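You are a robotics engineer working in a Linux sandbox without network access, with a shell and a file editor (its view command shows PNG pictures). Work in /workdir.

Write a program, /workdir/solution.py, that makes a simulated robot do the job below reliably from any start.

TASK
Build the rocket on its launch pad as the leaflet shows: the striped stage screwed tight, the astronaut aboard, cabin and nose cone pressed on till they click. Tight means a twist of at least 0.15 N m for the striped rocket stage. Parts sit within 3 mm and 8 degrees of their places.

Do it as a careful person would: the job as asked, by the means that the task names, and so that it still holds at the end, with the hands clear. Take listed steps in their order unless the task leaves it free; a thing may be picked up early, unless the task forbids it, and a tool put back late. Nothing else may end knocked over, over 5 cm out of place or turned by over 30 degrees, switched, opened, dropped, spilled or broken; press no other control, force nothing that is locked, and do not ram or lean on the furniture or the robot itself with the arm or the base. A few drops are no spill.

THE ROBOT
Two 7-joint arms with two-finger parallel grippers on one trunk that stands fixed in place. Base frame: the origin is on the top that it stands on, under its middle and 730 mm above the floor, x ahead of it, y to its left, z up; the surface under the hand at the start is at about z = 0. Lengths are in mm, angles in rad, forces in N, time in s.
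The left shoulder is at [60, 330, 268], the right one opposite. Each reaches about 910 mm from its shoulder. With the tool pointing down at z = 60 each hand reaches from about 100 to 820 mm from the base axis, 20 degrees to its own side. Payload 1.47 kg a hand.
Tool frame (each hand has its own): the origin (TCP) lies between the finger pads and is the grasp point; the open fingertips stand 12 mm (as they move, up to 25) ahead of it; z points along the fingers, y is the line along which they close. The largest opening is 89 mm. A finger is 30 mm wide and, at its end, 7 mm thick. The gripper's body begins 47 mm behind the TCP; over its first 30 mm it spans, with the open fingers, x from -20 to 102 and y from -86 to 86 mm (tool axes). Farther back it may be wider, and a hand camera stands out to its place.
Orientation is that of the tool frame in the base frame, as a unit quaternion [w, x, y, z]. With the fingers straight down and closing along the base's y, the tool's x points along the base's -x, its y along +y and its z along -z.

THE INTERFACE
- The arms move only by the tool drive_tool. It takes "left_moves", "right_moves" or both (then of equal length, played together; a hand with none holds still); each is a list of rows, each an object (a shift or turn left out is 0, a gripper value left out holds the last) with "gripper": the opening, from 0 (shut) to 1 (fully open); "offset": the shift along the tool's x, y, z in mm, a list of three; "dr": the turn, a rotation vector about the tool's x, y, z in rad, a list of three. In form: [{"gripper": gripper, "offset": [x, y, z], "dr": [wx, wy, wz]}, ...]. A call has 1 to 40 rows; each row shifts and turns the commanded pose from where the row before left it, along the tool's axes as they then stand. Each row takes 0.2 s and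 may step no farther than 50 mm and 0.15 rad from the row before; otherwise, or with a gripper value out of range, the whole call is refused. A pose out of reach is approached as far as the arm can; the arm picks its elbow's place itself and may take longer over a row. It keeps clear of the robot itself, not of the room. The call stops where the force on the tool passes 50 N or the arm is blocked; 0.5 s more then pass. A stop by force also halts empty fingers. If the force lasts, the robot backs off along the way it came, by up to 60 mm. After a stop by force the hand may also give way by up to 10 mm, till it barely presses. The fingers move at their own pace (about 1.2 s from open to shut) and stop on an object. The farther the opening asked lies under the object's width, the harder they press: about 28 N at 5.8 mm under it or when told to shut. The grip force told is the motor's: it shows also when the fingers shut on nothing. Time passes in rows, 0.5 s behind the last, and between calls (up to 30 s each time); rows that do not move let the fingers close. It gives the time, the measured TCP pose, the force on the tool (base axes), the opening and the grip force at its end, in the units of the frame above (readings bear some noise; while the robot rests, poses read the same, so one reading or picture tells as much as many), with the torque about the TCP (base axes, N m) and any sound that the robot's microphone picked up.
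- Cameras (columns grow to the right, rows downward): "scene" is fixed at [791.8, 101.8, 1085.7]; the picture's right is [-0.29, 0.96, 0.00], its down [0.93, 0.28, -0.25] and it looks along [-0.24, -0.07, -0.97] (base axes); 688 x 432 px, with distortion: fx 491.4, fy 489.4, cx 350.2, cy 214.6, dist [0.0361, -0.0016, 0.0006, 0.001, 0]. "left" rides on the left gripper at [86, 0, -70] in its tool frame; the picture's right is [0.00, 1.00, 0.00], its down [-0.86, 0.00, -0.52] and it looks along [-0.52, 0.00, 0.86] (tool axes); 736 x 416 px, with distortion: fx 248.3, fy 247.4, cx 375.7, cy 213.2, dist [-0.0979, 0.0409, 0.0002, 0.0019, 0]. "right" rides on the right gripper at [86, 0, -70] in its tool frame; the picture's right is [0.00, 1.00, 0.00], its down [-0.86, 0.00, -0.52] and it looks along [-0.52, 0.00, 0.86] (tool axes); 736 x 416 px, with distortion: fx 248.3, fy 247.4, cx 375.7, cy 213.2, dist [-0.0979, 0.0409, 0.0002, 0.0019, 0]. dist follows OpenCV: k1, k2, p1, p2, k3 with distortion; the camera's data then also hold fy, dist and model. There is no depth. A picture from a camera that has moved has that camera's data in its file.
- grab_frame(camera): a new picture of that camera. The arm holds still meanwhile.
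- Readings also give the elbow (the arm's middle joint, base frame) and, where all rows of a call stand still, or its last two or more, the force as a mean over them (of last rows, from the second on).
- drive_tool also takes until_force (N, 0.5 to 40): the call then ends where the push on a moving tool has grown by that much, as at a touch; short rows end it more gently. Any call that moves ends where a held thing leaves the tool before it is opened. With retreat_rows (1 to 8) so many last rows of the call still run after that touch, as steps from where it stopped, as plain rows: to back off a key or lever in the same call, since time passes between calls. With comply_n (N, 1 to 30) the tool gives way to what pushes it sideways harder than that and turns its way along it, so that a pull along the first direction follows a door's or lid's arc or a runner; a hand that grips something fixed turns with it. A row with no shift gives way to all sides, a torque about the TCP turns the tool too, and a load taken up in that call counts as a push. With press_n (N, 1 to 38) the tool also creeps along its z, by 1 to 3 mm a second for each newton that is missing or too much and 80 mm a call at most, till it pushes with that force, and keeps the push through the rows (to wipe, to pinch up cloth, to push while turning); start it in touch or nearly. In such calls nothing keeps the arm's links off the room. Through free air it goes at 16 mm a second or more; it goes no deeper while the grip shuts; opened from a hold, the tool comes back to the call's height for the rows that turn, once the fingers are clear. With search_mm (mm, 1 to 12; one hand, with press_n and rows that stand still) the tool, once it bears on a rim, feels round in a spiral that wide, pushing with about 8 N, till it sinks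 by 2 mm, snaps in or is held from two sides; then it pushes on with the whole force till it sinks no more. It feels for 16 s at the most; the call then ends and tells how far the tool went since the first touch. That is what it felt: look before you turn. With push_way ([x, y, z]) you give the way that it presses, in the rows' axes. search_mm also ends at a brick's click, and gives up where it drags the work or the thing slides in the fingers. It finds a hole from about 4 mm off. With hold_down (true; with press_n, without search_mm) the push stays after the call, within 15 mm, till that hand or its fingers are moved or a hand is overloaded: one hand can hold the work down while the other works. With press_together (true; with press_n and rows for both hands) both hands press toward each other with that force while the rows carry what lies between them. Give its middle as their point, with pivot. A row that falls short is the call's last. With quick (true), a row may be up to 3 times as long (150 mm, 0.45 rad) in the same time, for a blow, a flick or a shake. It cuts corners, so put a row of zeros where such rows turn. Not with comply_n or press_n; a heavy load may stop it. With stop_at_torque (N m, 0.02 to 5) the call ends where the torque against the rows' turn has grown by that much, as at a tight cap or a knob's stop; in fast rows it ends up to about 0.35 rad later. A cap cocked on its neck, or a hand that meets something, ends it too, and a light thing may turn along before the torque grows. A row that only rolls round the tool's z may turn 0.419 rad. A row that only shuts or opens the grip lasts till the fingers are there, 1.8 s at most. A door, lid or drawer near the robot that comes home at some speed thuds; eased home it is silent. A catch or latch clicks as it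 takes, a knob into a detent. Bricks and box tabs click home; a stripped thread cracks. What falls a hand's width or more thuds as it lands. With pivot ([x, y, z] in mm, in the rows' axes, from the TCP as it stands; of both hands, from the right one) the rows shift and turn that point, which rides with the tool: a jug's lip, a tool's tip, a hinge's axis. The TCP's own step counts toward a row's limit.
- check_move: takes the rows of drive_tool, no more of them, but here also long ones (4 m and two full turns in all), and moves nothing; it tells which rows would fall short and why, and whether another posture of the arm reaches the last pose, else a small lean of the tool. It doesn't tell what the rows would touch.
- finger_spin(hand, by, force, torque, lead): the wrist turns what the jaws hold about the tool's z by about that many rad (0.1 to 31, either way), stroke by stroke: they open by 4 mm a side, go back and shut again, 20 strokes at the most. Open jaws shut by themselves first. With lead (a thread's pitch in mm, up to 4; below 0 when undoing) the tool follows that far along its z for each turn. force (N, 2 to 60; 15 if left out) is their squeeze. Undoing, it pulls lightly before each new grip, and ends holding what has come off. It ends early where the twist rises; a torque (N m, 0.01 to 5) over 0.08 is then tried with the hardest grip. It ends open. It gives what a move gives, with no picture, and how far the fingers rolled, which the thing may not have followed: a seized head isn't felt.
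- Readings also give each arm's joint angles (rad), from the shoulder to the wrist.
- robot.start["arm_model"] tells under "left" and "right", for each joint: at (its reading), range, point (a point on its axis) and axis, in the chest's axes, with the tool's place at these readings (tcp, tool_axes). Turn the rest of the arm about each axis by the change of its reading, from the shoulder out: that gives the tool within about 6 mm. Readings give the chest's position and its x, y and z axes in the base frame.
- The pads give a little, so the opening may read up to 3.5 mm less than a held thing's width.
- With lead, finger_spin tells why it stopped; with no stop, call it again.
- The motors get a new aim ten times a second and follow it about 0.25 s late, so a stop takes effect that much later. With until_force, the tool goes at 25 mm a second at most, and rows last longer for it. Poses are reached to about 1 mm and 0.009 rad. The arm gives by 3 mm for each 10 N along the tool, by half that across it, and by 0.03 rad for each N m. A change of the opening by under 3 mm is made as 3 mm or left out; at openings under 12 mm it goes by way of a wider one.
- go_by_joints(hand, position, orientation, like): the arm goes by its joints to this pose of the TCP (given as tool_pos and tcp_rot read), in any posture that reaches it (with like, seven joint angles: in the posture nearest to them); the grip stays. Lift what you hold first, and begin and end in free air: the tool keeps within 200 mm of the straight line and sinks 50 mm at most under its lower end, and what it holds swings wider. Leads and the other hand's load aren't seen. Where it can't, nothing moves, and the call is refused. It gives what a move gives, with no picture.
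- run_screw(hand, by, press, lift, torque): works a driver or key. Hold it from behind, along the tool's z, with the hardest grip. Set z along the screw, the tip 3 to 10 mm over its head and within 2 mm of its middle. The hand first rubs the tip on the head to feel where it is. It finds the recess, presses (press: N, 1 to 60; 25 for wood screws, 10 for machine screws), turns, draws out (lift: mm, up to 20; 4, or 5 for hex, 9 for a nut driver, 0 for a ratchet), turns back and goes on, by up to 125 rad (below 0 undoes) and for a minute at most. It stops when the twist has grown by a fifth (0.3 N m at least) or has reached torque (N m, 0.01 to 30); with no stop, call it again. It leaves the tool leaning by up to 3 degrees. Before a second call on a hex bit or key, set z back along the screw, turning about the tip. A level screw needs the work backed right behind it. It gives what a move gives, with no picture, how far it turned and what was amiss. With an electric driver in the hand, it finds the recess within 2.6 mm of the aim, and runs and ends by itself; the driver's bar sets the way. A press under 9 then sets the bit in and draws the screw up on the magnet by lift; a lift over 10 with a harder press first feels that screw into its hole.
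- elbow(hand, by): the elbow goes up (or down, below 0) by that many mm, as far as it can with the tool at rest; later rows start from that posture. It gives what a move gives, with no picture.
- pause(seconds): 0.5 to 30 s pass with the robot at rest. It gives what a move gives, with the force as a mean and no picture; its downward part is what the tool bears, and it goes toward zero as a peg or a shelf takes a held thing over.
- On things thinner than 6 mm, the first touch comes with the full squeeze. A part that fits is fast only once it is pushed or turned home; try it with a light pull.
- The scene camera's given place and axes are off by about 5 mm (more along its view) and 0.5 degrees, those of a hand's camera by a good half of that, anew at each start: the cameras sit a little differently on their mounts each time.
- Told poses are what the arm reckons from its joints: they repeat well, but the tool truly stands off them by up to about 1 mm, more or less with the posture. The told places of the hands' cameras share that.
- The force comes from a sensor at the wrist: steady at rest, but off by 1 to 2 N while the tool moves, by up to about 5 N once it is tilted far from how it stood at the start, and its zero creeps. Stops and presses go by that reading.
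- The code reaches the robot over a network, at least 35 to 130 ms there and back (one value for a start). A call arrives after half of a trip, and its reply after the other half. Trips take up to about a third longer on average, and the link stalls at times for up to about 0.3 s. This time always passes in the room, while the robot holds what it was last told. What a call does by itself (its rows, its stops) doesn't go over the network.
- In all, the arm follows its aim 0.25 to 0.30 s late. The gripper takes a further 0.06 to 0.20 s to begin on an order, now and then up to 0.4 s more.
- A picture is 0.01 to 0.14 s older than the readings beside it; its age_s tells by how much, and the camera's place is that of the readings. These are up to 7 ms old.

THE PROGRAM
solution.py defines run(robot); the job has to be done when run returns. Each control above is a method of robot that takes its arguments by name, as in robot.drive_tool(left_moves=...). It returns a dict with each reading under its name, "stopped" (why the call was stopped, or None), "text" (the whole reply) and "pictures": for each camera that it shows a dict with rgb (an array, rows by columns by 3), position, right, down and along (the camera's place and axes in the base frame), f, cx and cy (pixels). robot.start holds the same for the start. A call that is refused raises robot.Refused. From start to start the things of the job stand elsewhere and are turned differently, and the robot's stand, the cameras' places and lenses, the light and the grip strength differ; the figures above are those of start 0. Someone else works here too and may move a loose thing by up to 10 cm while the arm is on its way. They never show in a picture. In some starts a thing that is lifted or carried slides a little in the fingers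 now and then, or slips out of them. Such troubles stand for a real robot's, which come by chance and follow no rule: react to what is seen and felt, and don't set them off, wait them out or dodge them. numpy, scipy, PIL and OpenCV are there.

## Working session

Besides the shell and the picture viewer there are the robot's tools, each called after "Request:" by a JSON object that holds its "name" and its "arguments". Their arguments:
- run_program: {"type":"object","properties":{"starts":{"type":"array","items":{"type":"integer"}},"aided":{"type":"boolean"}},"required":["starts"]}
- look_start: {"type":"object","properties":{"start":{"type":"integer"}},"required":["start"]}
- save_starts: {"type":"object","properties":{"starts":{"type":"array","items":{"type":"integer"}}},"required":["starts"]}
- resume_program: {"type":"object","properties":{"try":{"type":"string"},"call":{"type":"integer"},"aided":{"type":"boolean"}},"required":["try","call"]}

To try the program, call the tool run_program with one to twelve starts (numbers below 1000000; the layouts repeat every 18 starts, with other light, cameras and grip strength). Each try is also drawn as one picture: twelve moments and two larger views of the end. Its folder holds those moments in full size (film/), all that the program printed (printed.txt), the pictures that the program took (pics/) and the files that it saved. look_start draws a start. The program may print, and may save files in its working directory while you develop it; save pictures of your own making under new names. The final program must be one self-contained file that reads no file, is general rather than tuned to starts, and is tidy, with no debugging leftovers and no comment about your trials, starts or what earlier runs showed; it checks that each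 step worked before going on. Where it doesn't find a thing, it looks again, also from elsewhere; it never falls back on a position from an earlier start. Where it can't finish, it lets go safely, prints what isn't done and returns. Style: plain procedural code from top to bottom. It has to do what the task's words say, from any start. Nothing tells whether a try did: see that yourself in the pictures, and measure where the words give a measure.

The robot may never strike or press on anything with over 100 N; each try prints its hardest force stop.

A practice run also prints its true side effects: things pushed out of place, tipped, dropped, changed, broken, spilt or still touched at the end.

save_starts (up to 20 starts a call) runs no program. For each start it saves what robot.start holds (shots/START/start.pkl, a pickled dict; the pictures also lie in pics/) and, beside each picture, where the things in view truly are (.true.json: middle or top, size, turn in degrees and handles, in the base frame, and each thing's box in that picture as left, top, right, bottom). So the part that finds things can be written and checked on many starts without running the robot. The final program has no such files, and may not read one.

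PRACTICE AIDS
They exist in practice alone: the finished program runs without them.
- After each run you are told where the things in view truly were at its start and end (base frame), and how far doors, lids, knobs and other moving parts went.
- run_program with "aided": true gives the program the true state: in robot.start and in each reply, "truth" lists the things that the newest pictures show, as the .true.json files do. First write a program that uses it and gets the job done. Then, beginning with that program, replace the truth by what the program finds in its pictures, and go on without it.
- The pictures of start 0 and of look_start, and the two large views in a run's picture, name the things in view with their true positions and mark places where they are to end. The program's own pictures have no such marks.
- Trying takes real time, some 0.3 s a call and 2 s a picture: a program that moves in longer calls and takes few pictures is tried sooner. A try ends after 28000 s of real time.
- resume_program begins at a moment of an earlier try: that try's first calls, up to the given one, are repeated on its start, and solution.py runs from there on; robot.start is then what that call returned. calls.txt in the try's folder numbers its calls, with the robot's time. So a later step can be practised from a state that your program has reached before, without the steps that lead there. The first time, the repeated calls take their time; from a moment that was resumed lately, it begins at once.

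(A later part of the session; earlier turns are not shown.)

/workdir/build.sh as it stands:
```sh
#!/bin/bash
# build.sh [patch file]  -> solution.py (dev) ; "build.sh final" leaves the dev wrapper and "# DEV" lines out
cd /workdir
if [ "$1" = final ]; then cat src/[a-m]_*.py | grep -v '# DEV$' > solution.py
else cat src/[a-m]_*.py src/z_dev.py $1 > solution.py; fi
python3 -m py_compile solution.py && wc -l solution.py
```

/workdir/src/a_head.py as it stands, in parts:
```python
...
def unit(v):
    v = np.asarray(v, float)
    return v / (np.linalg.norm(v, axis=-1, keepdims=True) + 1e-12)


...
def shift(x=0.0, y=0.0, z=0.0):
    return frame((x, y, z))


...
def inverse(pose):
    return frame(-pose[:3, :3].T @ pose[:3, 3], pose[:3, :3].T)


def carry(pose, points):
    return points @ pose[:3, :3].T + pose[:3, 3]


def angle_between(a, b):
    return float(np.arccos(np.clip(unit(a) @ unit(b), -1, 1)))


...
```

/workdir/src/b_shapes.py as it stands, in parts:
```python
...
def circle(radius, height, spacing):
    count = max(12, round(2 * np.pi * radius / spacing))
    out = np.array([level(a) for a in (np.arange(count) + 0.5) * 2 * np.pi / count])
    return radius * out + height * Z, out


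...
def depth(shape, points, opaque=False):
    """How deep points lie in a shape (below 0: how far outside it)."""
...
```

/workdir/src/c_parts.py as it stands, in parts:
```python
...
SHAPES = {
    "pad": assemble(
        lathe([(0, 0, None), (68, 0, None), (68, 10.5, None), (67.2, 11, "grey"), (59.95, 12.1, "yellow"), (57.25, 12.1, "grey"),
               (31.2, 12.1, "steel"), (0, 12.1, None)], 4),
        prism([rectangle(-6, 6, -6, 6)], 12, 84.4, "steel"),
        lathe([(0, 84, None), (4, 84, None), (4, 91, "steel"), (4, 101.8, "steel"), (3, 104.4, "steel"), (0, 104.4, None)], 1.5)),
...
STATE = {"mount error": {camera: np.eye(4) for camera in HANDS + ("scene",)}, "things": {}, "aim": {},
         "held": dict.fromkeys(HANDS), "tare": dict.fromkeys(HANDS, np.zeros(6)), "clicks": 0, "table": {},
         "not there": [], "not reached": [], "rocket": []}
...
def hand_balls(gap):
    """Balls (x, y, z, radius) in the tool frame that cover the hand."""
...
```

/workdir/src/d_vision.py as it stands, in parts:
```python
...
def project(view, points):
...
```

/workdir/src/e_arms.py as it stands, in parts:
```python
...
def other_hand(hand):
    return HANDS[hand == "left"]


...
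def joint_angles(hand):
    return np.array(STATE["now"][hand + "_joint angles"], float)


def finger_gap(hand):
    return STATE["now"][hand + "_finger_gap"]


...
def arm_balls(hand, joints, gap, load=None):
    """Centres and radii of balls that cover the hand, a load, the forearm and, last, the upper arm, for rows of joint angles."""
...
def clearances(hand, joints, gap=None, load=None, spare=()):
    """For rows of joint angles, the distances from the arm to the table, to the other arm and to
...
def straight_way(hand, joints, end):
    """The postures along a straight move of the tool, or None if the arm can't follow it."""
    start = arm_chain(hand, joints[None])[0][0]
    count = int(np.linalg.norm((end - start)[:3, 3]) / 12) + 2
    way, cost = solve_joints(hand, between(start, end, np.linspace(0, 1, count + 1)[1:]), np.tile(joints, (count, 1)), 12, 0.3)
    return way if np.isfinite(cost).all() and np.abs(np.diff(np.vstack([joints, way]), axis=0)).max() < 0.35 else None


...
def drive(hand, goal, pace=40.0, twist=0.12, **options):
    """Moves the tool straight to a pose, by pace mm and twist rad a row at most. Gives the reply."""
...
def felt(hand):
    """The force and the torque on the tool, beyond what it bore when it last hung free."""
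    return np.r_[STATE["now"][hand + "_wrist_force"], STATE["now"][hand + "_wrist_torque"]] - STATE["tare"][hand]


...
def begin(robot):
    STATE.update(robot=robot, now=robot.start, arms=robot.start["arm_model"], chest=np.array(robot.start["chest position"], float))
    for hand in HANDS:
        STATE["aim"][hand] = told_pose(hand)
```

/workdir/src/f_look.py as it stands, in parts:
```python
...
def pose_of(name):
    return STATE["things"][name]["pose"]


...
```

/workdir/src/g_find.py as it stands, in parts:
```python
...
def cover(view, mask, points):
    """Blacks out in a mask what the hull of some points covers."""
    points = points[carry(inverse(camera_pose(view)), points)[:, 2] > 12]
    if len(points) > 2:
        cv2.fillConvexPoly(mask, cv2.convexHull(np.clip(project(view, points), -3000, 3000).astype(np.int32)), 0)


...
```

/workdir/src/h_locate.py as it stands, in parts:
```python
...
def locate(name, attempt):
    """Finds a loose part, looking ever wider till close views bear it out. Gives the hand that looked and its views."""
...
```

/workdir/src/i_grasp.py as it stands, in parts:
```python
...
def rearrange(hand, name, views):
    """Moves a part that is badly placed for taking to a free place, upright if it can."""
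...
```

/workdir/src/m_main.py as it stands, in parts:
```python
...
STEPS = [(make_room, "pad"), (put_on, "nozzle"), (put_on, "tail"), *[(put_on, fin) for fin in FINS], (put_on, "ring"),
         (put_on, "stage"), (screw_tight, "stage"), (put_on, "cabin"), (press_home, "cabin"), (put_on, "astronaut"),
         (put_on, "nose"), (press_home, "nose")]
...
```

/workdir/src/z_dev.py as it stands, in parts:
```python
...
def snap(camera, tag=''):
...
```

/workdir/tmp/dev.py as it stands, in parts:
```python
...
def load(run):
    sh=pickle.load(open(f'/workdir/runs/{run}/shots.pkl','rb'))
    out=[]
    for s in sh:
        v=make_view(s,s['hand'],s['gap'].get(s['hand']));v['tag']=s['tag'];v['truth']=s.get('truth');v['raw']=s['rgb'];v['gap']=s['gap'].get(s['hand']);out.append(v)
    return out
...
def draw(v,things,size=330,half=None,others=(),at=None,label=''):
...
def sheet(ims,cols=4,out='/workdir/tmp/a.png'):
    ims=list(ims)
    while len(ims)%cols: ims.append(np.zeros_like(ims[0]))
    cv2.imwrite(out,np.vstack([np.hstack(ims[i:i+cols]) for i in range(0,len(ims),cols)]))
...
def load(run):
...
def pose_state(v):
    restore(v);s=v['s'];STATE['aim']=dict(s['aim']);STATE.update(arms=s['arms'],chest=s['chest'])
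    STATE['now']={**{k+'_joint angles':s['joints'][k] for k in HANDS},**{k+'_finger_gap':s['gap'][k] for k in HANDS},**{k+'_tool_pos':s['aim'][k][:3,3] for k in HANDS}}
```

View /workdir/tmp/a.png

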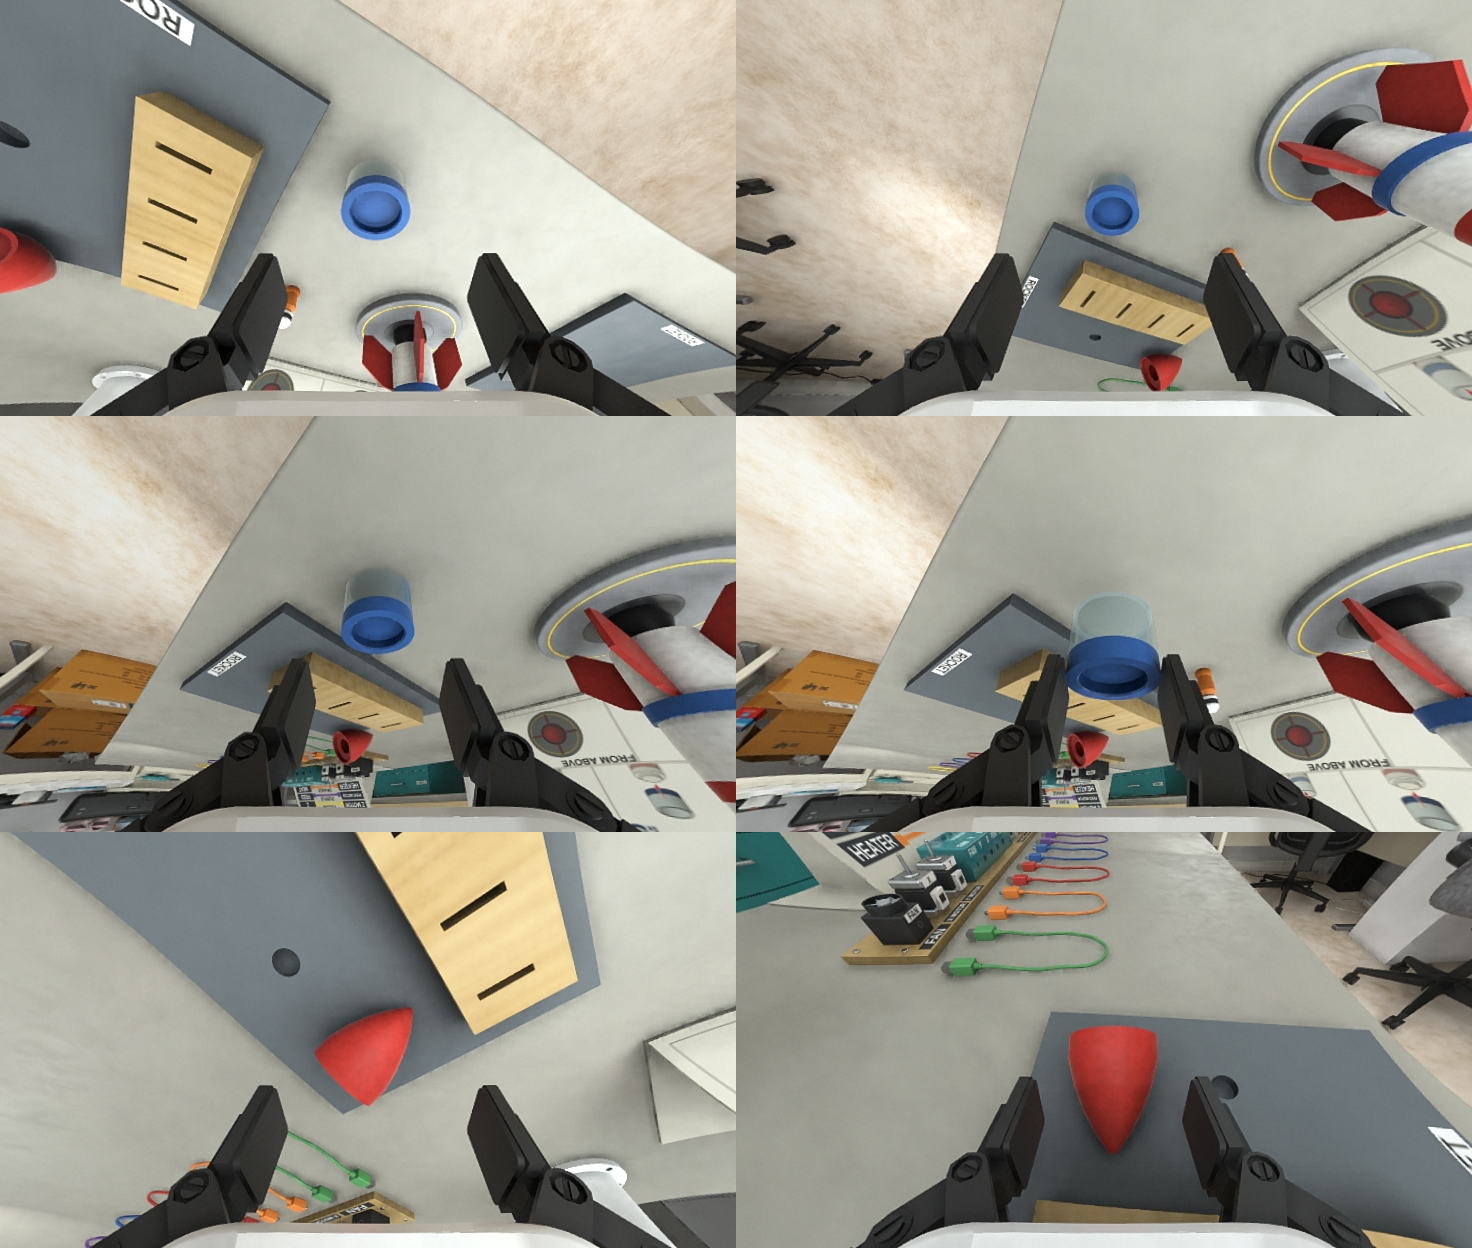

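```bash
cd /workdir && cat > tmp/t62.py <<'E'
exec(open('/workdir/tmp/dev.py').read())
sh=load('029_start36')
v=sh[134];pose_state(v)
hand='left';name='nose'
print(v['tag'],v['gap'],STATE['aim'][hand].round(2),joint_angles(hand),np.degrees(angle_between(STATE['aim'][hand][:3,2],-Z)))
names=['table','arm']+[n for n in STATE['things'] if n!=name]
way=straight_way(hand,joint_angles(hand),STATE['aim'][hand]@shift(z=45))
c=clearances(hand,way,v['gap'],spare=[name])
for n,col in zip(names,c.T):
    if col.min()<40: print(n,col)
B=hand_balls(v['gap'])
for d in (20,30,45):
    T=STATE['aim'][hand]@shift(z=d)
    r=-depth(SHAPES['fin board'],carry(inverse(pose_of('fin board')),carry(T,B[:,:3])))-B[:,3]
    k=np.argsort(r)[:4];print(d,np.c_[B[k],r[k]])
    top=carry(inverse(T)@pose_of('fin board'),np.array([[-95,-90,34],[-25,-90,34],[-25,110,34],[-95,110,34]]));print(top)
print(pose_of('fin board')[:3,3],[t for t in v['truth'] if 'board' in t['name']])
sheet([draw(sh[k],[(SHAPES['fin board'],pose_of('fin board'))],700,330) for k in (132,133)],2)
E
python3 tmp/t62.py; ls runs/029_start36/film; python3 -c "
import json;print(open('/workdir/runs/029_start36/calls.txt').read()[:200])"
```

```text
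pick_up:nose 70.7 [[  0.     1.    -0.   452.1 ]
 [  0.37  -0.     0.93 350.4 ]
 [  0.93  -0.    -0.37  63.1 ]
 [  0.     0.     0.     1.  ]] [ 1.05  0.61 -0.61  2.21 -0.76  1.19  2.58] 68.43678918633589
table [40.21 36.85 33.5  30.14 26.79]
leaflet [23.66 23.59 23.5  23.37 23.23]
fin board [20.91 19.88 16.53 13.42 11.83]
20 [[-12.    42.   -58.    13.    18.99]
 [-12.    21.   -58.    13.    19.05]
 [-12.     0.   -58.    13.    19.1 ]
 [-12.   -21.   -58.    13.    19.16]]
[[ -67.56  157.66 -112.43]
 [ -41.92  163.14  -47.53]
 [ -36.66  -36.25  -32.79]
 [ -62.3   -41.72  -97.69]]
30 [[-12.    42.   -58.    13.    15.35]
 [-12.    21.   -58.    13.    15.38]
 [-12.     0.   -58.    13.    15.43]
 [-12.   -21.   -58.    13.    15.49]]
[[ -67.56  157.66 -122.43]
 [ -41.92  163.14  -57.53]
 [ -36.66  -36.25  -42.79]
 [ -62.3   -41.72 -107.69]]
45 [[  0.    27.   -82.    31.    11.83]
 [  0.     0.   -82.    31.    11.9 ]
 [  0.   -27.   -82.    31.    11.97]
 [-12.   -21.   -58.    13.    12.06]]
[[ -67.56  157.66 -137.43]
 [ -41.92  163.14  -72.53]
 [ -36.66  -36.25  -57.79]
 [ -62.3   -41.72 -122.69]]
[527.43 341.31  -0.16] [{'name': 'fin board', 'centre': [527.0, 342.0, 17.0], 'size': [240.0, 280.0, 34.0], 'yaw': 85.0, 'tilt': 0, 'foot_top_z': [0.0, 34.0]}]
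00_0s.png
01_34s.png
02_99s.png
03_133s.png
04_192s.png
05_299s.png
06_409s.png
07_627s.png
08_729s.png
09_871s.png
10_1097s.png
11_1287s.png
1 0.8 s drive_tool
2 1.6 s drive_tool
3 5.6 s go_by_joints
4 9.1 s go_by_joints
5 9.2 s grab_frame
6 12.3 s go_by_joints
7 12.4 s grab_frame
8 15.5 s go_by_joints
9 15.6 s grab_frame
10 17.1 s go_by_j
```

View /workdir/runs/029_start36/film.png

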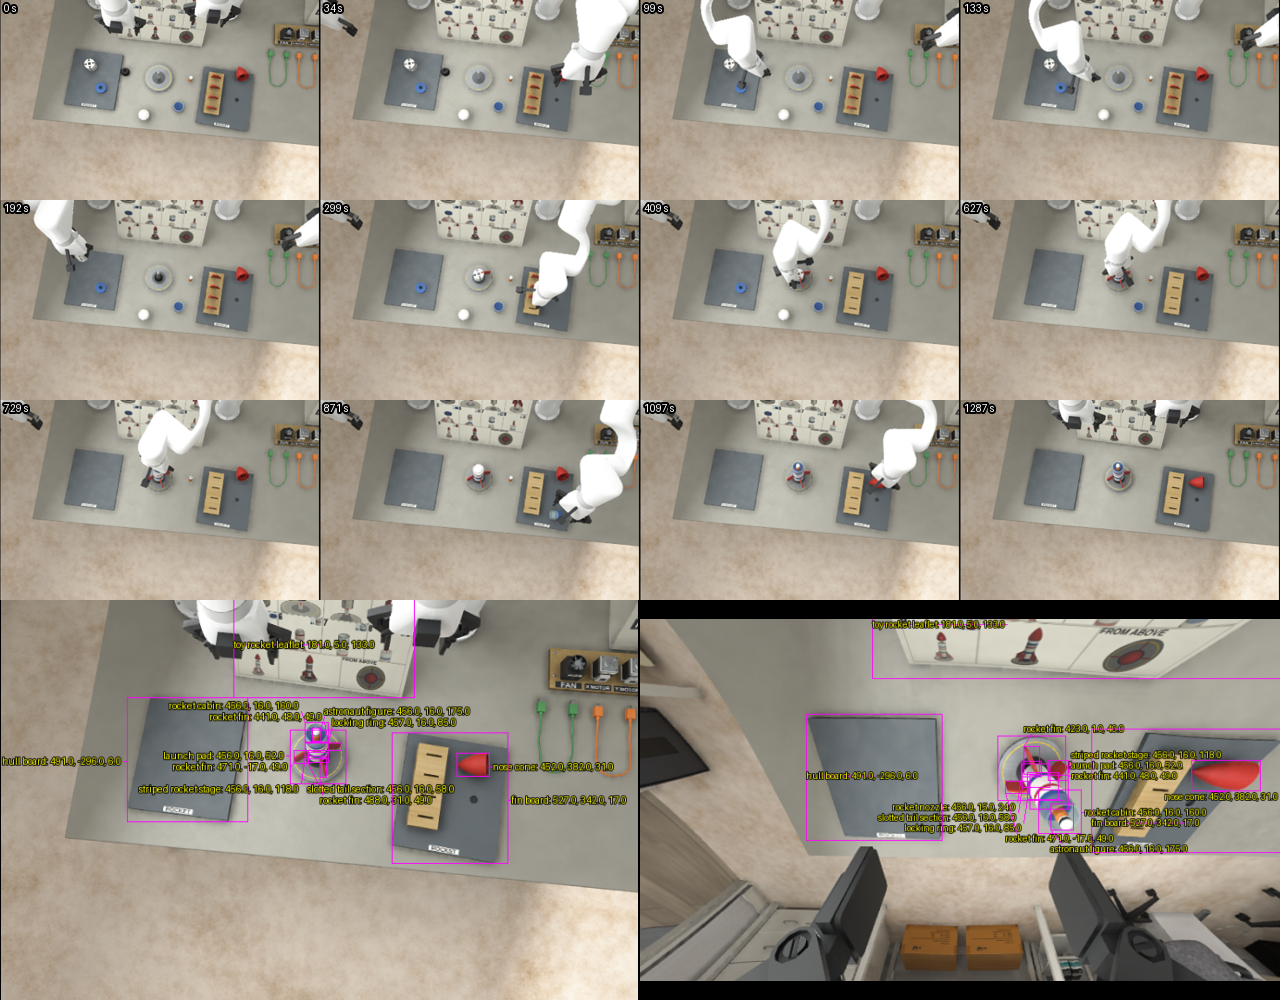

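```bash
cd /workdir && grep "== 0" runs/029_start*/log.txt; cat > tmp/nose.py <<'E'
_act2 = act
def act(control, **a):
    r = _act2(control, **a)
    if 'until_force' in a: print('   UF', r['left_tool_pos'], r['left_wrist_force'], r['left_wrist_torque'], r['stopped'], STATE['tare']['left'])
    return r
def make_room(name, attempt):
    global VERBOSE
    for k in range(2):
        hand, views = locate('nose', 0)
        VERBOSE = k == 1
        try: rearrange(hand, 'nose', views)
        except Trouble as t:
            print(t); snap('left'); snap('scene')
            for k in range(6):
                drive('left', STATE['aim']['left'] @ shift(z=2), 2); act('pause', seconds=0.5)
                if np.linalg.norm(felt('left')[:3]) > 20: break
            snap('left'); snap('scene')
STEPS[0] = (make_room, 'pad')
STOP_AT = 1
E
bash build.sh tmp/nose.py
```

```text
runs/029_start36/log.txt:== 0 make_room pad time 88.3 call 46 real 135 shots 19
runs/029_start38/log.txt:== 0 make_room pad time 98.7 call 46 real 179 shots 19
runs/029_start39/log.txt:== 0 make_room pad time 91.3 call 46 real 151 shots 19
runs/029_start40/log.txt:== 0 make_room pad time 94.5 call 46 real 175 shots 19
runs/029_start41/log.txt:== 0 make_room pad time 95.2 call 46 real 162 shots 19
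2100 solution.py
```

Request:
{"name": "resume_program", "arguments": {"try": "029_start36", "call": 46, "aided": true}}

```text
start 36: the program ran to its end; ended at 221 s after 57 calls; force stops 0; side effects: none; picture: runs/030_start36/film.png
truly, at the start (base frame, mm): launch pad middle [457.0, 16.0, 52.0], turned 115.0 degrees; rocket nozzle middle [441.0, -149.0, 12.0], turned -55.0 degrees; slotted tail section middle [431.0, -313.0, 34.0], turned -164.0 degrees; locking ring middle [534.0, -254.0, 17.0], turned 102.0 degrees; rocket fin middle [587.0, 275.0, 43.0], turned 85.0 degrees; rocket fin middle [537.0, 279.0, 43.0], turned 85.0 degrees; rocket fin middle [488.0, 283.0, 43.0], turned 85.0 degrees; rocket fin middle [438.0, 287.0, 43.0], turned 85.0 degrees; astronaut figure middle [451.0, 170.0, 23.0], turned -25.0 degrees; striped rocket stage middle [647.0, -34.0, 29.0], turned 164.0 degrees; rocket cabin middle [592.0, 122.0, 20.0], turned 91.0 degrees; nose cone middle [398.0, 404.0, 31.0], turned -147.0 degrees; toy rocket leaflet middle [174.0, 6.0, 133.0], turned 89.0 degrees; hull board middle [491.0, -296.0, 6.0], turned 88.0 degrees; fin board middle [527.0, 341.0, 17.0], turned 85.0 degrees
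truly, at the end (base frame, mm): launch pad middle [457.0, 16.0, 52.0], turned 115.0 degrees; rocket nozzle middle [441.0, -149.0, 12.0], turned -55.0 degrees; slotted tail section middle [431.0, -313.0, 34.0], turned -164.0 degrees; locking ring middle [534.0, -254.0, 17.0], turned 102.0 degrees; rocket fin middle [587.0, 275.0, 43.0], turned 85.0 degrees; rocket fin middle [537.0, 279.0, 43.0], turned 85.0 degrees; rocket fin middle [488.0, 283.0, 43.0], turned 85.0 degrees; rocket fin middle [438.0, 287.0, 43.0], turned 85.0 degrees; astronaut figure middle [451.0, 170.0, 23.0], turned -25.0 degrees; striped rocket stage middle [647.0, -34.0, 29.0], turned 164.0 degrees; rocket cabin middle [592.0, 122.0, 20.0], turned 91.0 degrees; nose cone middle [413.0, -234.0, 47.0], turned 35.0 degrees; hull board middle [491.0, -296.0, 6.0], turned 88.0 degrees; toy rocket leaflet middle [174.0, 6.0, 133.0], turned 89.0 degrees; green test lead middle [381.0, 590.0, 3.0]; green lead plug middle [281.0, 552.0, 7.0], turned 90.0 degrees
resumed /workdir/ckpt/88.3_400_428.pkl 0.8000000000000114
TRUTH moved nose cone [398. 404.  31.] [399. 404.  66.] at 150.2 step pad
TRUTH moved nose cone [399. 404.  66.] [ 415. -214.   57.] at 156.8 step pad
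TRUTH moved nose cone [ 415. -214.   57.] [ 416. -215.   31.] at 171.8 step pad
TRUTH moved nose cone [ 416. -215.   31.] [ 415. -215.   66.] at 201.0 step pad
TRUTH moved nose cone [ 415. -215.   66.] [ 405. -243.   77.] at 209.8 step pad
TRUTH moved nose cone [ 405. -243.   77.] [ 404. -244.   81.] at 213.9 step pad
TRUTH slid nose [ 0.4 -0.1 -3.5] dtilt 6.8
dev stop
Not done: put_on nozzle, put_on tail, put_on fin 1, put_on fin 2, put_on fin 3, put_on fin 4, put_on ring, put_on stage, screw_tight stage, put_on cabin, press_home cabin, put_on astronaut, put_on nose, press_home nose
real 175 cpu 60 pictures 11 sim 221.4
```

```bash
cd /workdir && cut -c1-260 runs/030_start36/log.txt | grep -v "in hand\|pixels"
```

```text
resumed /workdir/ckpt/88.3_400_428.pkl 0.8000000000000114
   search nose 2 130 0.61 at [398.1 404.   32.5] tilt 115 | truth off [ 0.1 -0.   1.5] tilt 115 dyaw 0.0
   planned left 25.763730702868013
   planned right inf
   planned left 25.763730702868013
   last look, share 0.53 [0.04 0.13 0.16] deg [ 0.19 -0.06 -0.  ]
   UF [415.6, 407.9, 52.6] [-0.2, 0.1, -0.1] [-0.02, -0.03, 0.0] None [0.1 0.1 0.  0.  0.  0. ]
   gripped nose 54.1 27.4
TRUTH moved nose cone [398. 404.  31.] [399. 404.  66.] at 150.2 step pad
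TRUTH moved nose cone [399. 404.  66.] [ 415. -214.   57.] at 156.8 step pad
   set down lean 115.0 tool 11.0 [ 416.17 -213.69   58.9 ]
   UF [416.2, -232.3, 52.6] [-0.3, 0.4, 0.4] [-0.03, -0.02, 0.0] stopped in row 14 (left hand): the force on the tool changed by as much as was asked; the commanded pose now lies on the row's line, as far along as the tool got [-0.1   0.2   0.1  -0.01 -0.03  0
TRUTH moved nose cone [ 415. -214.   57.] [ 416. -215.   31.] at 171.8 step pad
   search nose 2 130 0.57 at [ 416.1 -214.3   32.3] tilt 114 | truth off [0.1 0.7 1.3] tilt 115 dyaw 0.0
   planned right 11.301703519767667
   . 189.7 drive_tool right  [446.6, -230.2, 149.1] F [-0.1, 0.0, -0.2] gap 70.7 
   . 190.6 drive_tool right  [445.4, -230.6, 172.1] F [0.1, 0.1, -0.2] gap 70.7 
   . 193.4 go_by_joints right  [416.6, -187.7, 172.2] F [-0.2, 0.8, -1.7] gap 70.7 
   . 194.6 drive_tool right  [416.8, -187.6, 71.8] F [-0.4, 0.6, -1.5] gap 70.7 
   last look, share 0.20 [-0.01 -0.05  0.11] deg [-0.3  0.1  0. ]
   . 195.6 drive_tool right  [416.5, -200.2, 64.4] F [-0.3, 0.6, -1.5] gap 70.7 
   . 197.8 drive_tool right {'until_force': 6} [416.2, -226.1, 47.3] F [-0.2, 1.0, -1.6] gap 70.7 
   UF [400.7, 479.1, 379.9] [0.0, 0.2, -0.2] [-0.03, -0.01, -0.01] None [-0.1   0.2   0.1  -0.01 -0.03  0.01]
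   . 199.8 drive_tool right  [416.1, -225.8, 47.5] F [-0.3, 1.0, -1.4] gap 54.3 
   gripped nose 54.3 27.2
   . 201.0 drive_tool right  [415.9, -225.7, 82.5] F [-0.4, 0.7, -2.3] gap 54.3 
TRUTH moved nose cone [ 416. -215.   31.] [ 415. -215.   66.] at 201.0 step pad
   . 203.2 drive_tool right  [415.6, -225.4, 112.2] F [-0.1, 0.8, -1.9] gap 54.3 
   . 203.2 go_by_joints right  [415.6, -225.4, 112.2] F [-0.1, 0.8, -1.9] gap 54.3 
   . 205.1 go_by_joints right  [412.4, -232.7, 103.1] F [-0.1, 0.7, -2.1] gap 54.3 
   . 206.9 go_by_joints right  [411.1, -233.8, 101.4] F [0.0, 0.2, -1.6] gap 54.3 
   . 208.8 go_by_joints right  [414.8, -232.7, 112.5] F [0.3, 0.0, -1.8] gap 54.3 
   . 209.8 drive_tool right  [414.8, -233.0, 63.2] F [0.7, 0.2, -1.4] gap 54.3 
TRUTH moved nose cone [ 415. -215.   66.] [ 405. -243.   77.] at 209.8 step pad
   . 211.9 drive_tool right  [414.7, -232.9, 112.3] F [0.3, 0.1, -1.9] gap 54.3 
   . 212.8 go_by_joints right  [414.8, -233.1, 111.9] F [0.2, 0.0, -1.2] gap 54.3 
   . 213.9 drive_tool right  [415.3, -232.7, 69.0] F [0.3, -0.2, -1.4] gap 54.3 
TRUTH moved nose cone [ 405. -243.   77.] [ 404. -244.   81.] at 213.9 step pad
TRUTH slid nose [ 0.4 -0.1 -3.5] dtilt 6.8
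   set down lean 13.0 tool 38.0 [ 402.27 -245.88   78.52]
   . 217.7 drive_tool right {'until_force': 3} [414.4, -232.8, 41.2] F [-0.3, 0.1, -0.4] gap 54.3 
   UF [400.7, 479.1, 379.9] [0.0, 0.2, -0.1] [-0.02, 0.0, -0.01] stopped in row 14 (right hand): the force on the tool changed by as much as was asked; the commanded pose now lies on the row's line, as far along as the tool got [-0.1   0.2   0.1  -0.01 -0.03  
   . 218.9 drive_tool right  [414.4, -232.8, 41.2] F [0.1, 0.0, -0.8] gap 68.4 
   . 220.3 drive_tool right  [433.3, -213.5, 76.8] F [0.1, 0.0, -1.3] gap 68.4 
   . 221.4 pause right {'seconds': 0.5} [433.1, -213.8, 76.5] F [0.1, -0.2, -1.3] gap 68.4 
== 1 put_on nozzle time 221.4 call 57 real 175 shots 11
dev stop
Not done: put_on nozzle, put_on tail, put_on fin 1, put_on fin 2, put_on fin 3, put_on fin 4, put_on ring, put_on stage, screw_tight stage, put_on cabin, press_home cabin, put_on astronaut, put_on nose, press_home nose
real 175 cpu 60 pictures 11 sim 221.4
```

```bash
cd /workdir && cat > tmp/nose.py <<'E'
def _run(robot):
    begin(robot); STATE['things'].clear()
    def rep(r): print('R', r['time_s'], r['left_tool_pos'], r['left_wrist_force'], r['left_wrist_torque'], r['left_joint angles'], r['left_elbow'], r['stopped'])
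    rep(STATE['now']); a = STATE['aim']['left']
    rep(drive('left', a @ shift(z=15), 20))
    rep(drive('left', a @ shift(z=45), 4, until_force=6)); print(STATE['now']['text'])
    snap('left'); snap('scene')
    for k in range(8):
        r = drive('left', STATE['aim']['left'] @ shift(z=2), 2); rep(r)
        if np.linalg.norm(r['left_wrist_force']) > 20: break
    snap('left'); snap('scene')
E
bash build.sh tmp/nose.py
```

```text
2092 solution.py
```

Request:
{"name": "resume_program", "arguments": {"try": "029_start36", "call": 654, "aided": true}}

```text
start 36: the program ran to its end; ended at 1116 s after 14 calls; force stops 1, the hardest at 50 N; side effects: rocket right is still touched; picture: runs/031_start36/film.png
truly, at the start (base frame, mm): launch pad middle [457.0, 16.0, 52.0], turned 115.0 degrees; rocket nozzle middle [441.0, -149.0, 12.0], turned -55.0 degrees; slotted tail section middle [431.0, -313.0, 34.0], turned -164.0 degrees; locking ring middle [534.0, -254.0, 17.0], turned 102.0 degrees; rocket fin middle [587.0, 275.0, 43.0], turned 85.0 degrees; rocket fin middle [537.0, 279.0, 43.0], turned 85.0 degrees; rocket fin middle [488.0, 283.0, 43.0], turned 85.0 degrees; rocket fin middle [438.0, 287.0, 43.0], turned 85.0 degrees; astronaut figure middle [451.0, 170.0, 23.0], turned -25.0 degrees; striped rocket stage middle [647.0, -34.0, 29.0], turned 164.0 degrees; rocket cabin middle [592.0, 122.0, 20.0], turned 91.0 degrees; nose cone middle [398.0, 404.0, 31.0], turned -147.0 degrees; toy rocket leaflet middle [174.0, 6.0, 133.0], turned 89.0 degrees; hull board middle [491.0, -296.0, 6.0], turned 88.0 degrees; fin board middle [527.0, 341.0, 17.0], turned 85.0 degrees
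truly, at the end (base frame, mm): launch pad middle [456.0, 16.0, 52.0], turned 114.0 degrees; rocket nozzle middle [456.0, 15.0, 24.0], turned 38.0 degrees; slotted tail section middle [456.0, 16.0, 58.0], turned -156.0 degrees; locking ring middle [457.0, 16.0, 85.0], turned 160.0 degrees; rocket fin middle [441.0, 48.0, 49.0], turned 114.0 degrees; rocket fin middle [488.0, 31.0, 49.0], turned 25.0 degrees; rocket fin middle [423.0, 1.0, 49.0], turned -156.0 degrees; rocket fin middle [471.0, -17.0, 49.0], turned -66.0 degrees; astronaut figure middle [456.0, 15.0, 175.0], turned -35.0 degrees; striped rocket stage middle [456.0, 16.0, 118.0], turned 176.0 degrees; rocket cabin middle [456.0, 16.0, 160.0], turned 14.0 degrees; nose cone middle [452.0, 382.0, 31.0], turned -69.0 degrees; fin board middle [527.0, 342.0, 17.0], turned 85.0 degrees; green test lead middle [381.0, 590.0, 3.0]; green lead plug middle [281.0, 552.0, 7.0], turned 90.0 degrees; green lead plug middle [281.0, 628.0, 7.0], turned 90.0 degrees
] [-2.9, 0.2, 5.0] [-0.47, 0.01, -0.27] [1.021, 0.614, -0.646, 2.269, -0.805, 1.093, 2.595] [192.9, 174.1, 483.0] stopped in row 7 (left hand): the force on the tool changed by as much as was asked; the commanded pose now lies on the row's line, as far along as the tool got
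time_s: 1107.0
left_tool_pos: [451.6, 379.2, 53.3]
left_tcp_rot: [-0.391, 0.59, 0.587, 0.392]
left_wrist_force: [-2.9, 0.2, 5.0]
left_wrist_torque: [-0.47, 0.01, -0.27]
left_finger_gap: 70.7
left_gripper_force: 0.1
left_joint angles: [1.021, 0.614, -0.646, 2.269, -0.805, 1.093, 2.595]
left_elbow: [192.9, 174.1, 483.0]
right_tool_pos: [400.0, -429.3, 379.6]
right_tcp_rot: [0.0, 0.989, -0.148, 0.002]
right_wrist_force: [-0.1, -0.3, -0.1]
right_wrist_torque: [0.02, -0.01, -0.01]
right_finger_gap: 88.9
right_gripper_force: 0.0
right_joint angles: [-0.278, -0.405, -0.005, 2.004, -0.003, 1.541, 0.016]
right_elbow: [-5.1, -312.0, 558.0]
left joints allow a turn about the tool's z of: [5.76, -1.396]
chest position: [0.1, -0.1, 268.2]
chest axes: [[1.0, 0.0, 0.0001], [0.0, 1.0, 0.0], [-0.0001, 0.0, 1.0]]
stops so far: 1, the hardest at 50 N
stopped in row 7 (left hand): the force on the tool changed by as much as was asked; the commanded pose now lies on the row's line, as far along as the tool got
R 1108.2 [451.8, 379.1, 53.0] [-2.1, -1.0, 7.1] [-0.69, 0.0, -0.18] [1.019, 0.614, -0.644, 2.267, -0.803, 1.093, 2.594] [192.9, 174.1, 483.0] None
R 1109.3 [452.2, 379.4, 52.5] [-2.8, -3.6, 8.2] [-0.84, 0.0, -0.29] [1.018, 0.611, -0.646, 2.271, -0.808, 1.084, 2.594] [193.1, 175.0, 484.1] None
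R 1110.3 [452.6, 379.8, 52.1] [-2.9, -4.4, 9.1] [-0.95, 0.01, -0.32] [1.016, 0.607, -0.646, 2.274, -0.812, 1.079, 2.594] [193.0, 175.1, 484.9] None
R 1111.4 [453.0, 380.7, 51.6] [-2.5, -5.3, 10.2] [-1.07, 0.0, -0.29] [1.014, 0.606, -0.648, 2.276, -0.813, 1.073, 2.594] [193.1, 175.8, 485.1] None
R 1112.4 [453.2, 382.7, 51.4] [-2.4, -5.7, 11.1] [-1.16, 0.03, -0.29] [1.011, 0.604, -0.651, 2.279, -0.815, 1.066, 2.594] [194.0, 176.8, 485.0] None
R 1113.4 [453.5, 383.6, 50.6] [-2.4, -7.2, 13.0] [-1.36, 0.01, -0.28] [1.007, 0.6, -0.653, 2.283, -0.819, 1.058, 2.594] [194.0, 178.2, 486.2] None
R 1114.4 [453.6, 384.1, 50.4] [-2.8, -7.7, 13.7] [-1.43, 0.04, -0.31] [1.005, 0.599, -0.653, 2.283, -0.82, 1.054, 2.592] [194.0, 178.2, 486.2] None
R 1115.5 [454.2, 386.3, 49.8] [-3.1, -8.4, 15.0] [-1.58, 0.03, -0.33] [1.002, 0.597, -0.656, 2.286, -0.824, 1.047, 2.592] [194.0, 178.9, 487.0] None
real 15 cpu 0 pictures 4 sim 1115.5
```

```bash
cd /workdir; cat > tmp/t63.py <<'E'
exec(open('/workdir/tmp/dev.py').read())
sh=load('028_start30')
ims=[]
for k in (13,14,15,44,45,46):
    v=sh[k];pose_state(v);o=other_hand(v['camera']);T=STATE['aim'][o]
    im=cv2.resize(np.ascontiguousarray(v['raw'][...,::-1]),None,fx=1,fy=1)
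    P=np.array(list(itertools.product((-54,-30),(-25,25),(-94,-140))),float)
    for p,q in zip(project(v,carry(T,P)),P): cv2.circle(im,(int(p[0]),int(p[1])),2,(0,255,0) if q[0]<-40 else (0,0,255),-1)
    ims.append(im)
sheet(ims,2)
E
python3 tmp/t63.py
```

```text
(no output)
```

View /workdir/tmp/a.png

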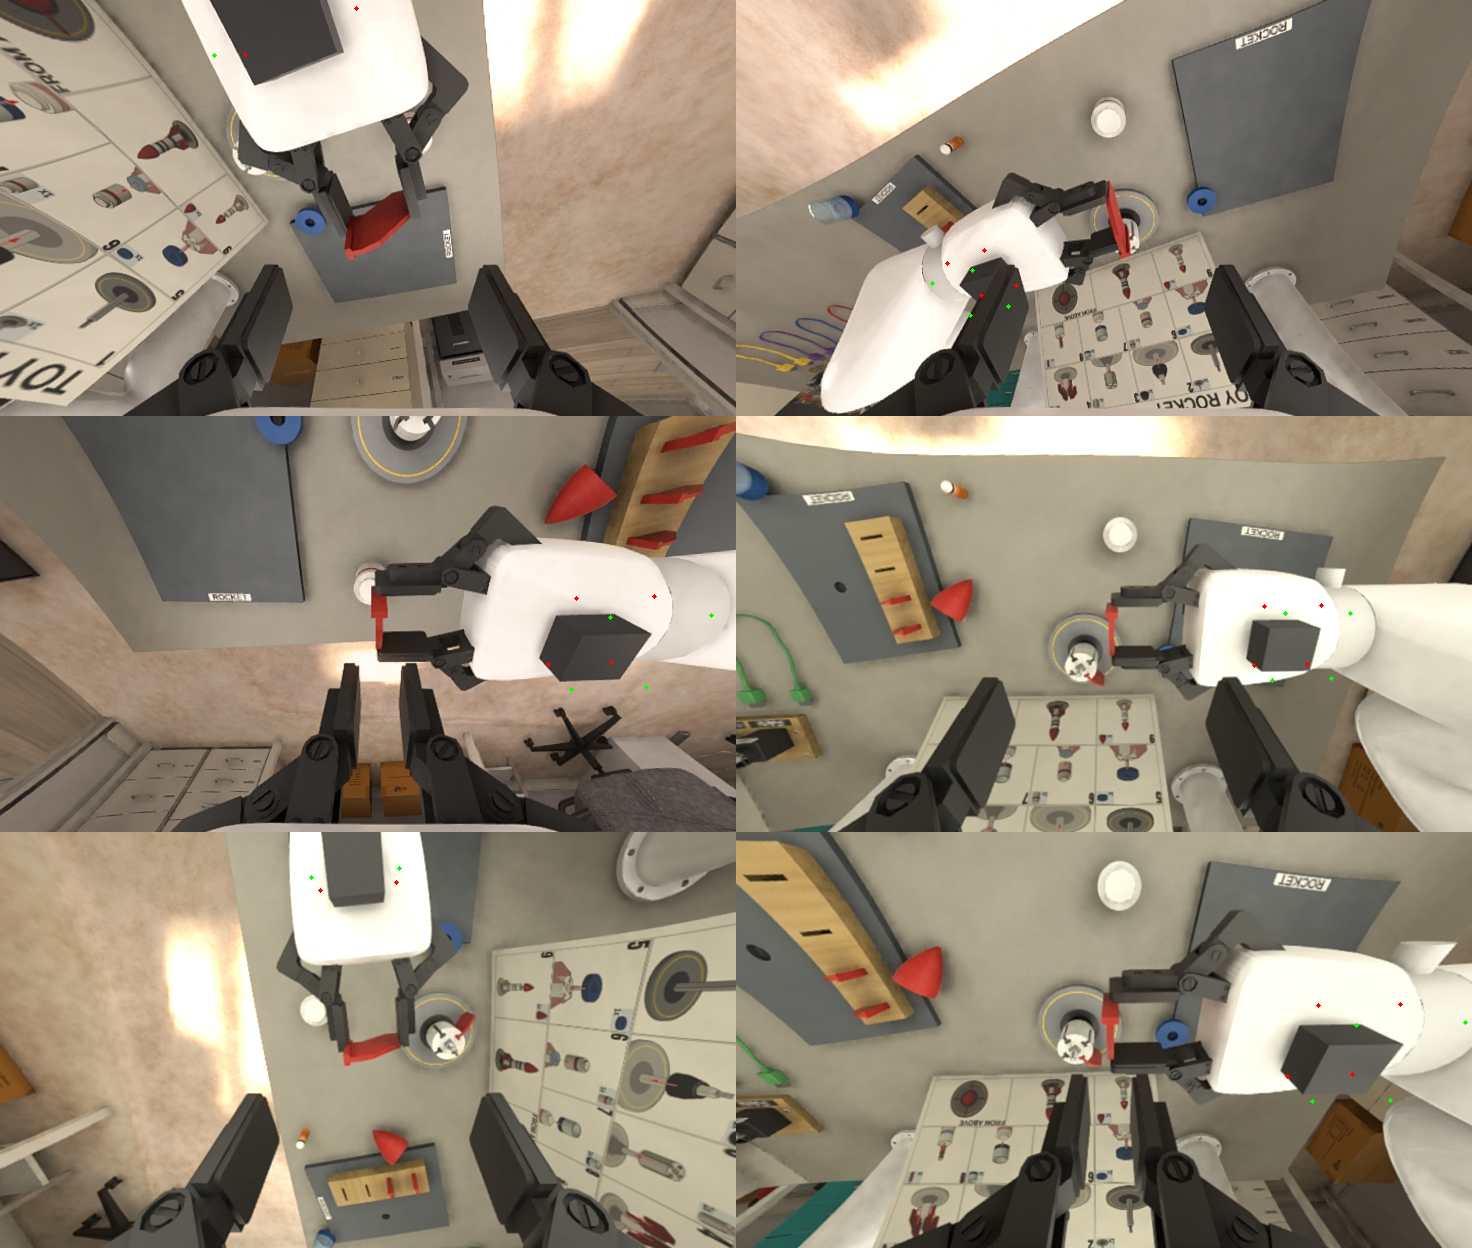

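```bash
cd /workdir && cat > tmp/t63.py <<'E'
exec(open('/workdir/tmp/dev.py').read())
sh=load('028_start30')
def tri(obs):
    from scipy.optimize import least_squares
    def res(p):
        out=[]
        for k,u in obs:
            v=sh[k];pose_state(v);T=STATE['aim'][other_hand(v['camera'])];out+=list(project(v,carry(T,p))-u)
        return out
    r=least_squares(res,[-50,0,-100.]);print(r.x,r.fun)
# box outer corners
tri([(45,(334,904-832)),(46,(1311-736,1093-832)),(44,(1263-736,671-416))])
tri([(45,(384,903-832)),(46,(1321-736,1045-832)),(44,(1266-736,633-416))])
tri([(46,(1400-736,1044-832)),(44,(1319-736,630-416))])
tri([(46,(1381-736,1092-832)),(44,(1313-736,670-416))])
tri([(46,(1455-736,942-832)),(44,(1344-736,569-416))])
tri([(46,(1406-736,942-832)),(44,(1320-736,568-416))])
ims=[]
for k in (15,44,45,46):
    v=sh[k];pose_state(v);o=other_hand(v['camera']);T=STATE['aim'][o]
    im=np.ascontiguousarray(v['raw'][...,::-1]).copy()
    m=np.ones(im.shape[:2],np.float32);D=unit(np.random.default_rng(0).normal(size=(300,3)))
    (C,),R=arm_balls(o,joint_angles(o)[None],finger_gap(o))
    for c,r in zip(C,R): cover(v,m,c+r*D)
    cs,_=cv2.findContours((m<.5).astype(np.uint8),cv2.RETR_LIST,cv2.CHAIN_APPROX_NONE);cv2.drawContours(im,cs,-1,(0,255,0),1)
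    ims.append(im)
sheet(ims,2)
E
python3 tmp/t63.py
```

```text
[-76.89  -3.73 -68.26] [ 15.77   8.22   9.21   0.23   0.3  -13.72]
[-36.57   1.93 -91.94] [-23.32 -16.79 -16.39   7.66  -4.57   9.29]
[ -54.95  -14.16 -119.93] [-0.45  0.63  0.7  -1.04]
[ -63.72   10.36 -115.79] [-1.78  1.85  2.5  -2.86]
[  -8.72  -52.12 -170.58] [-0.09  0.4   0.24 -0.75]
[   2.23  -52.28 -159.34] [-0.12  0.36  0.23 -0.63]
```

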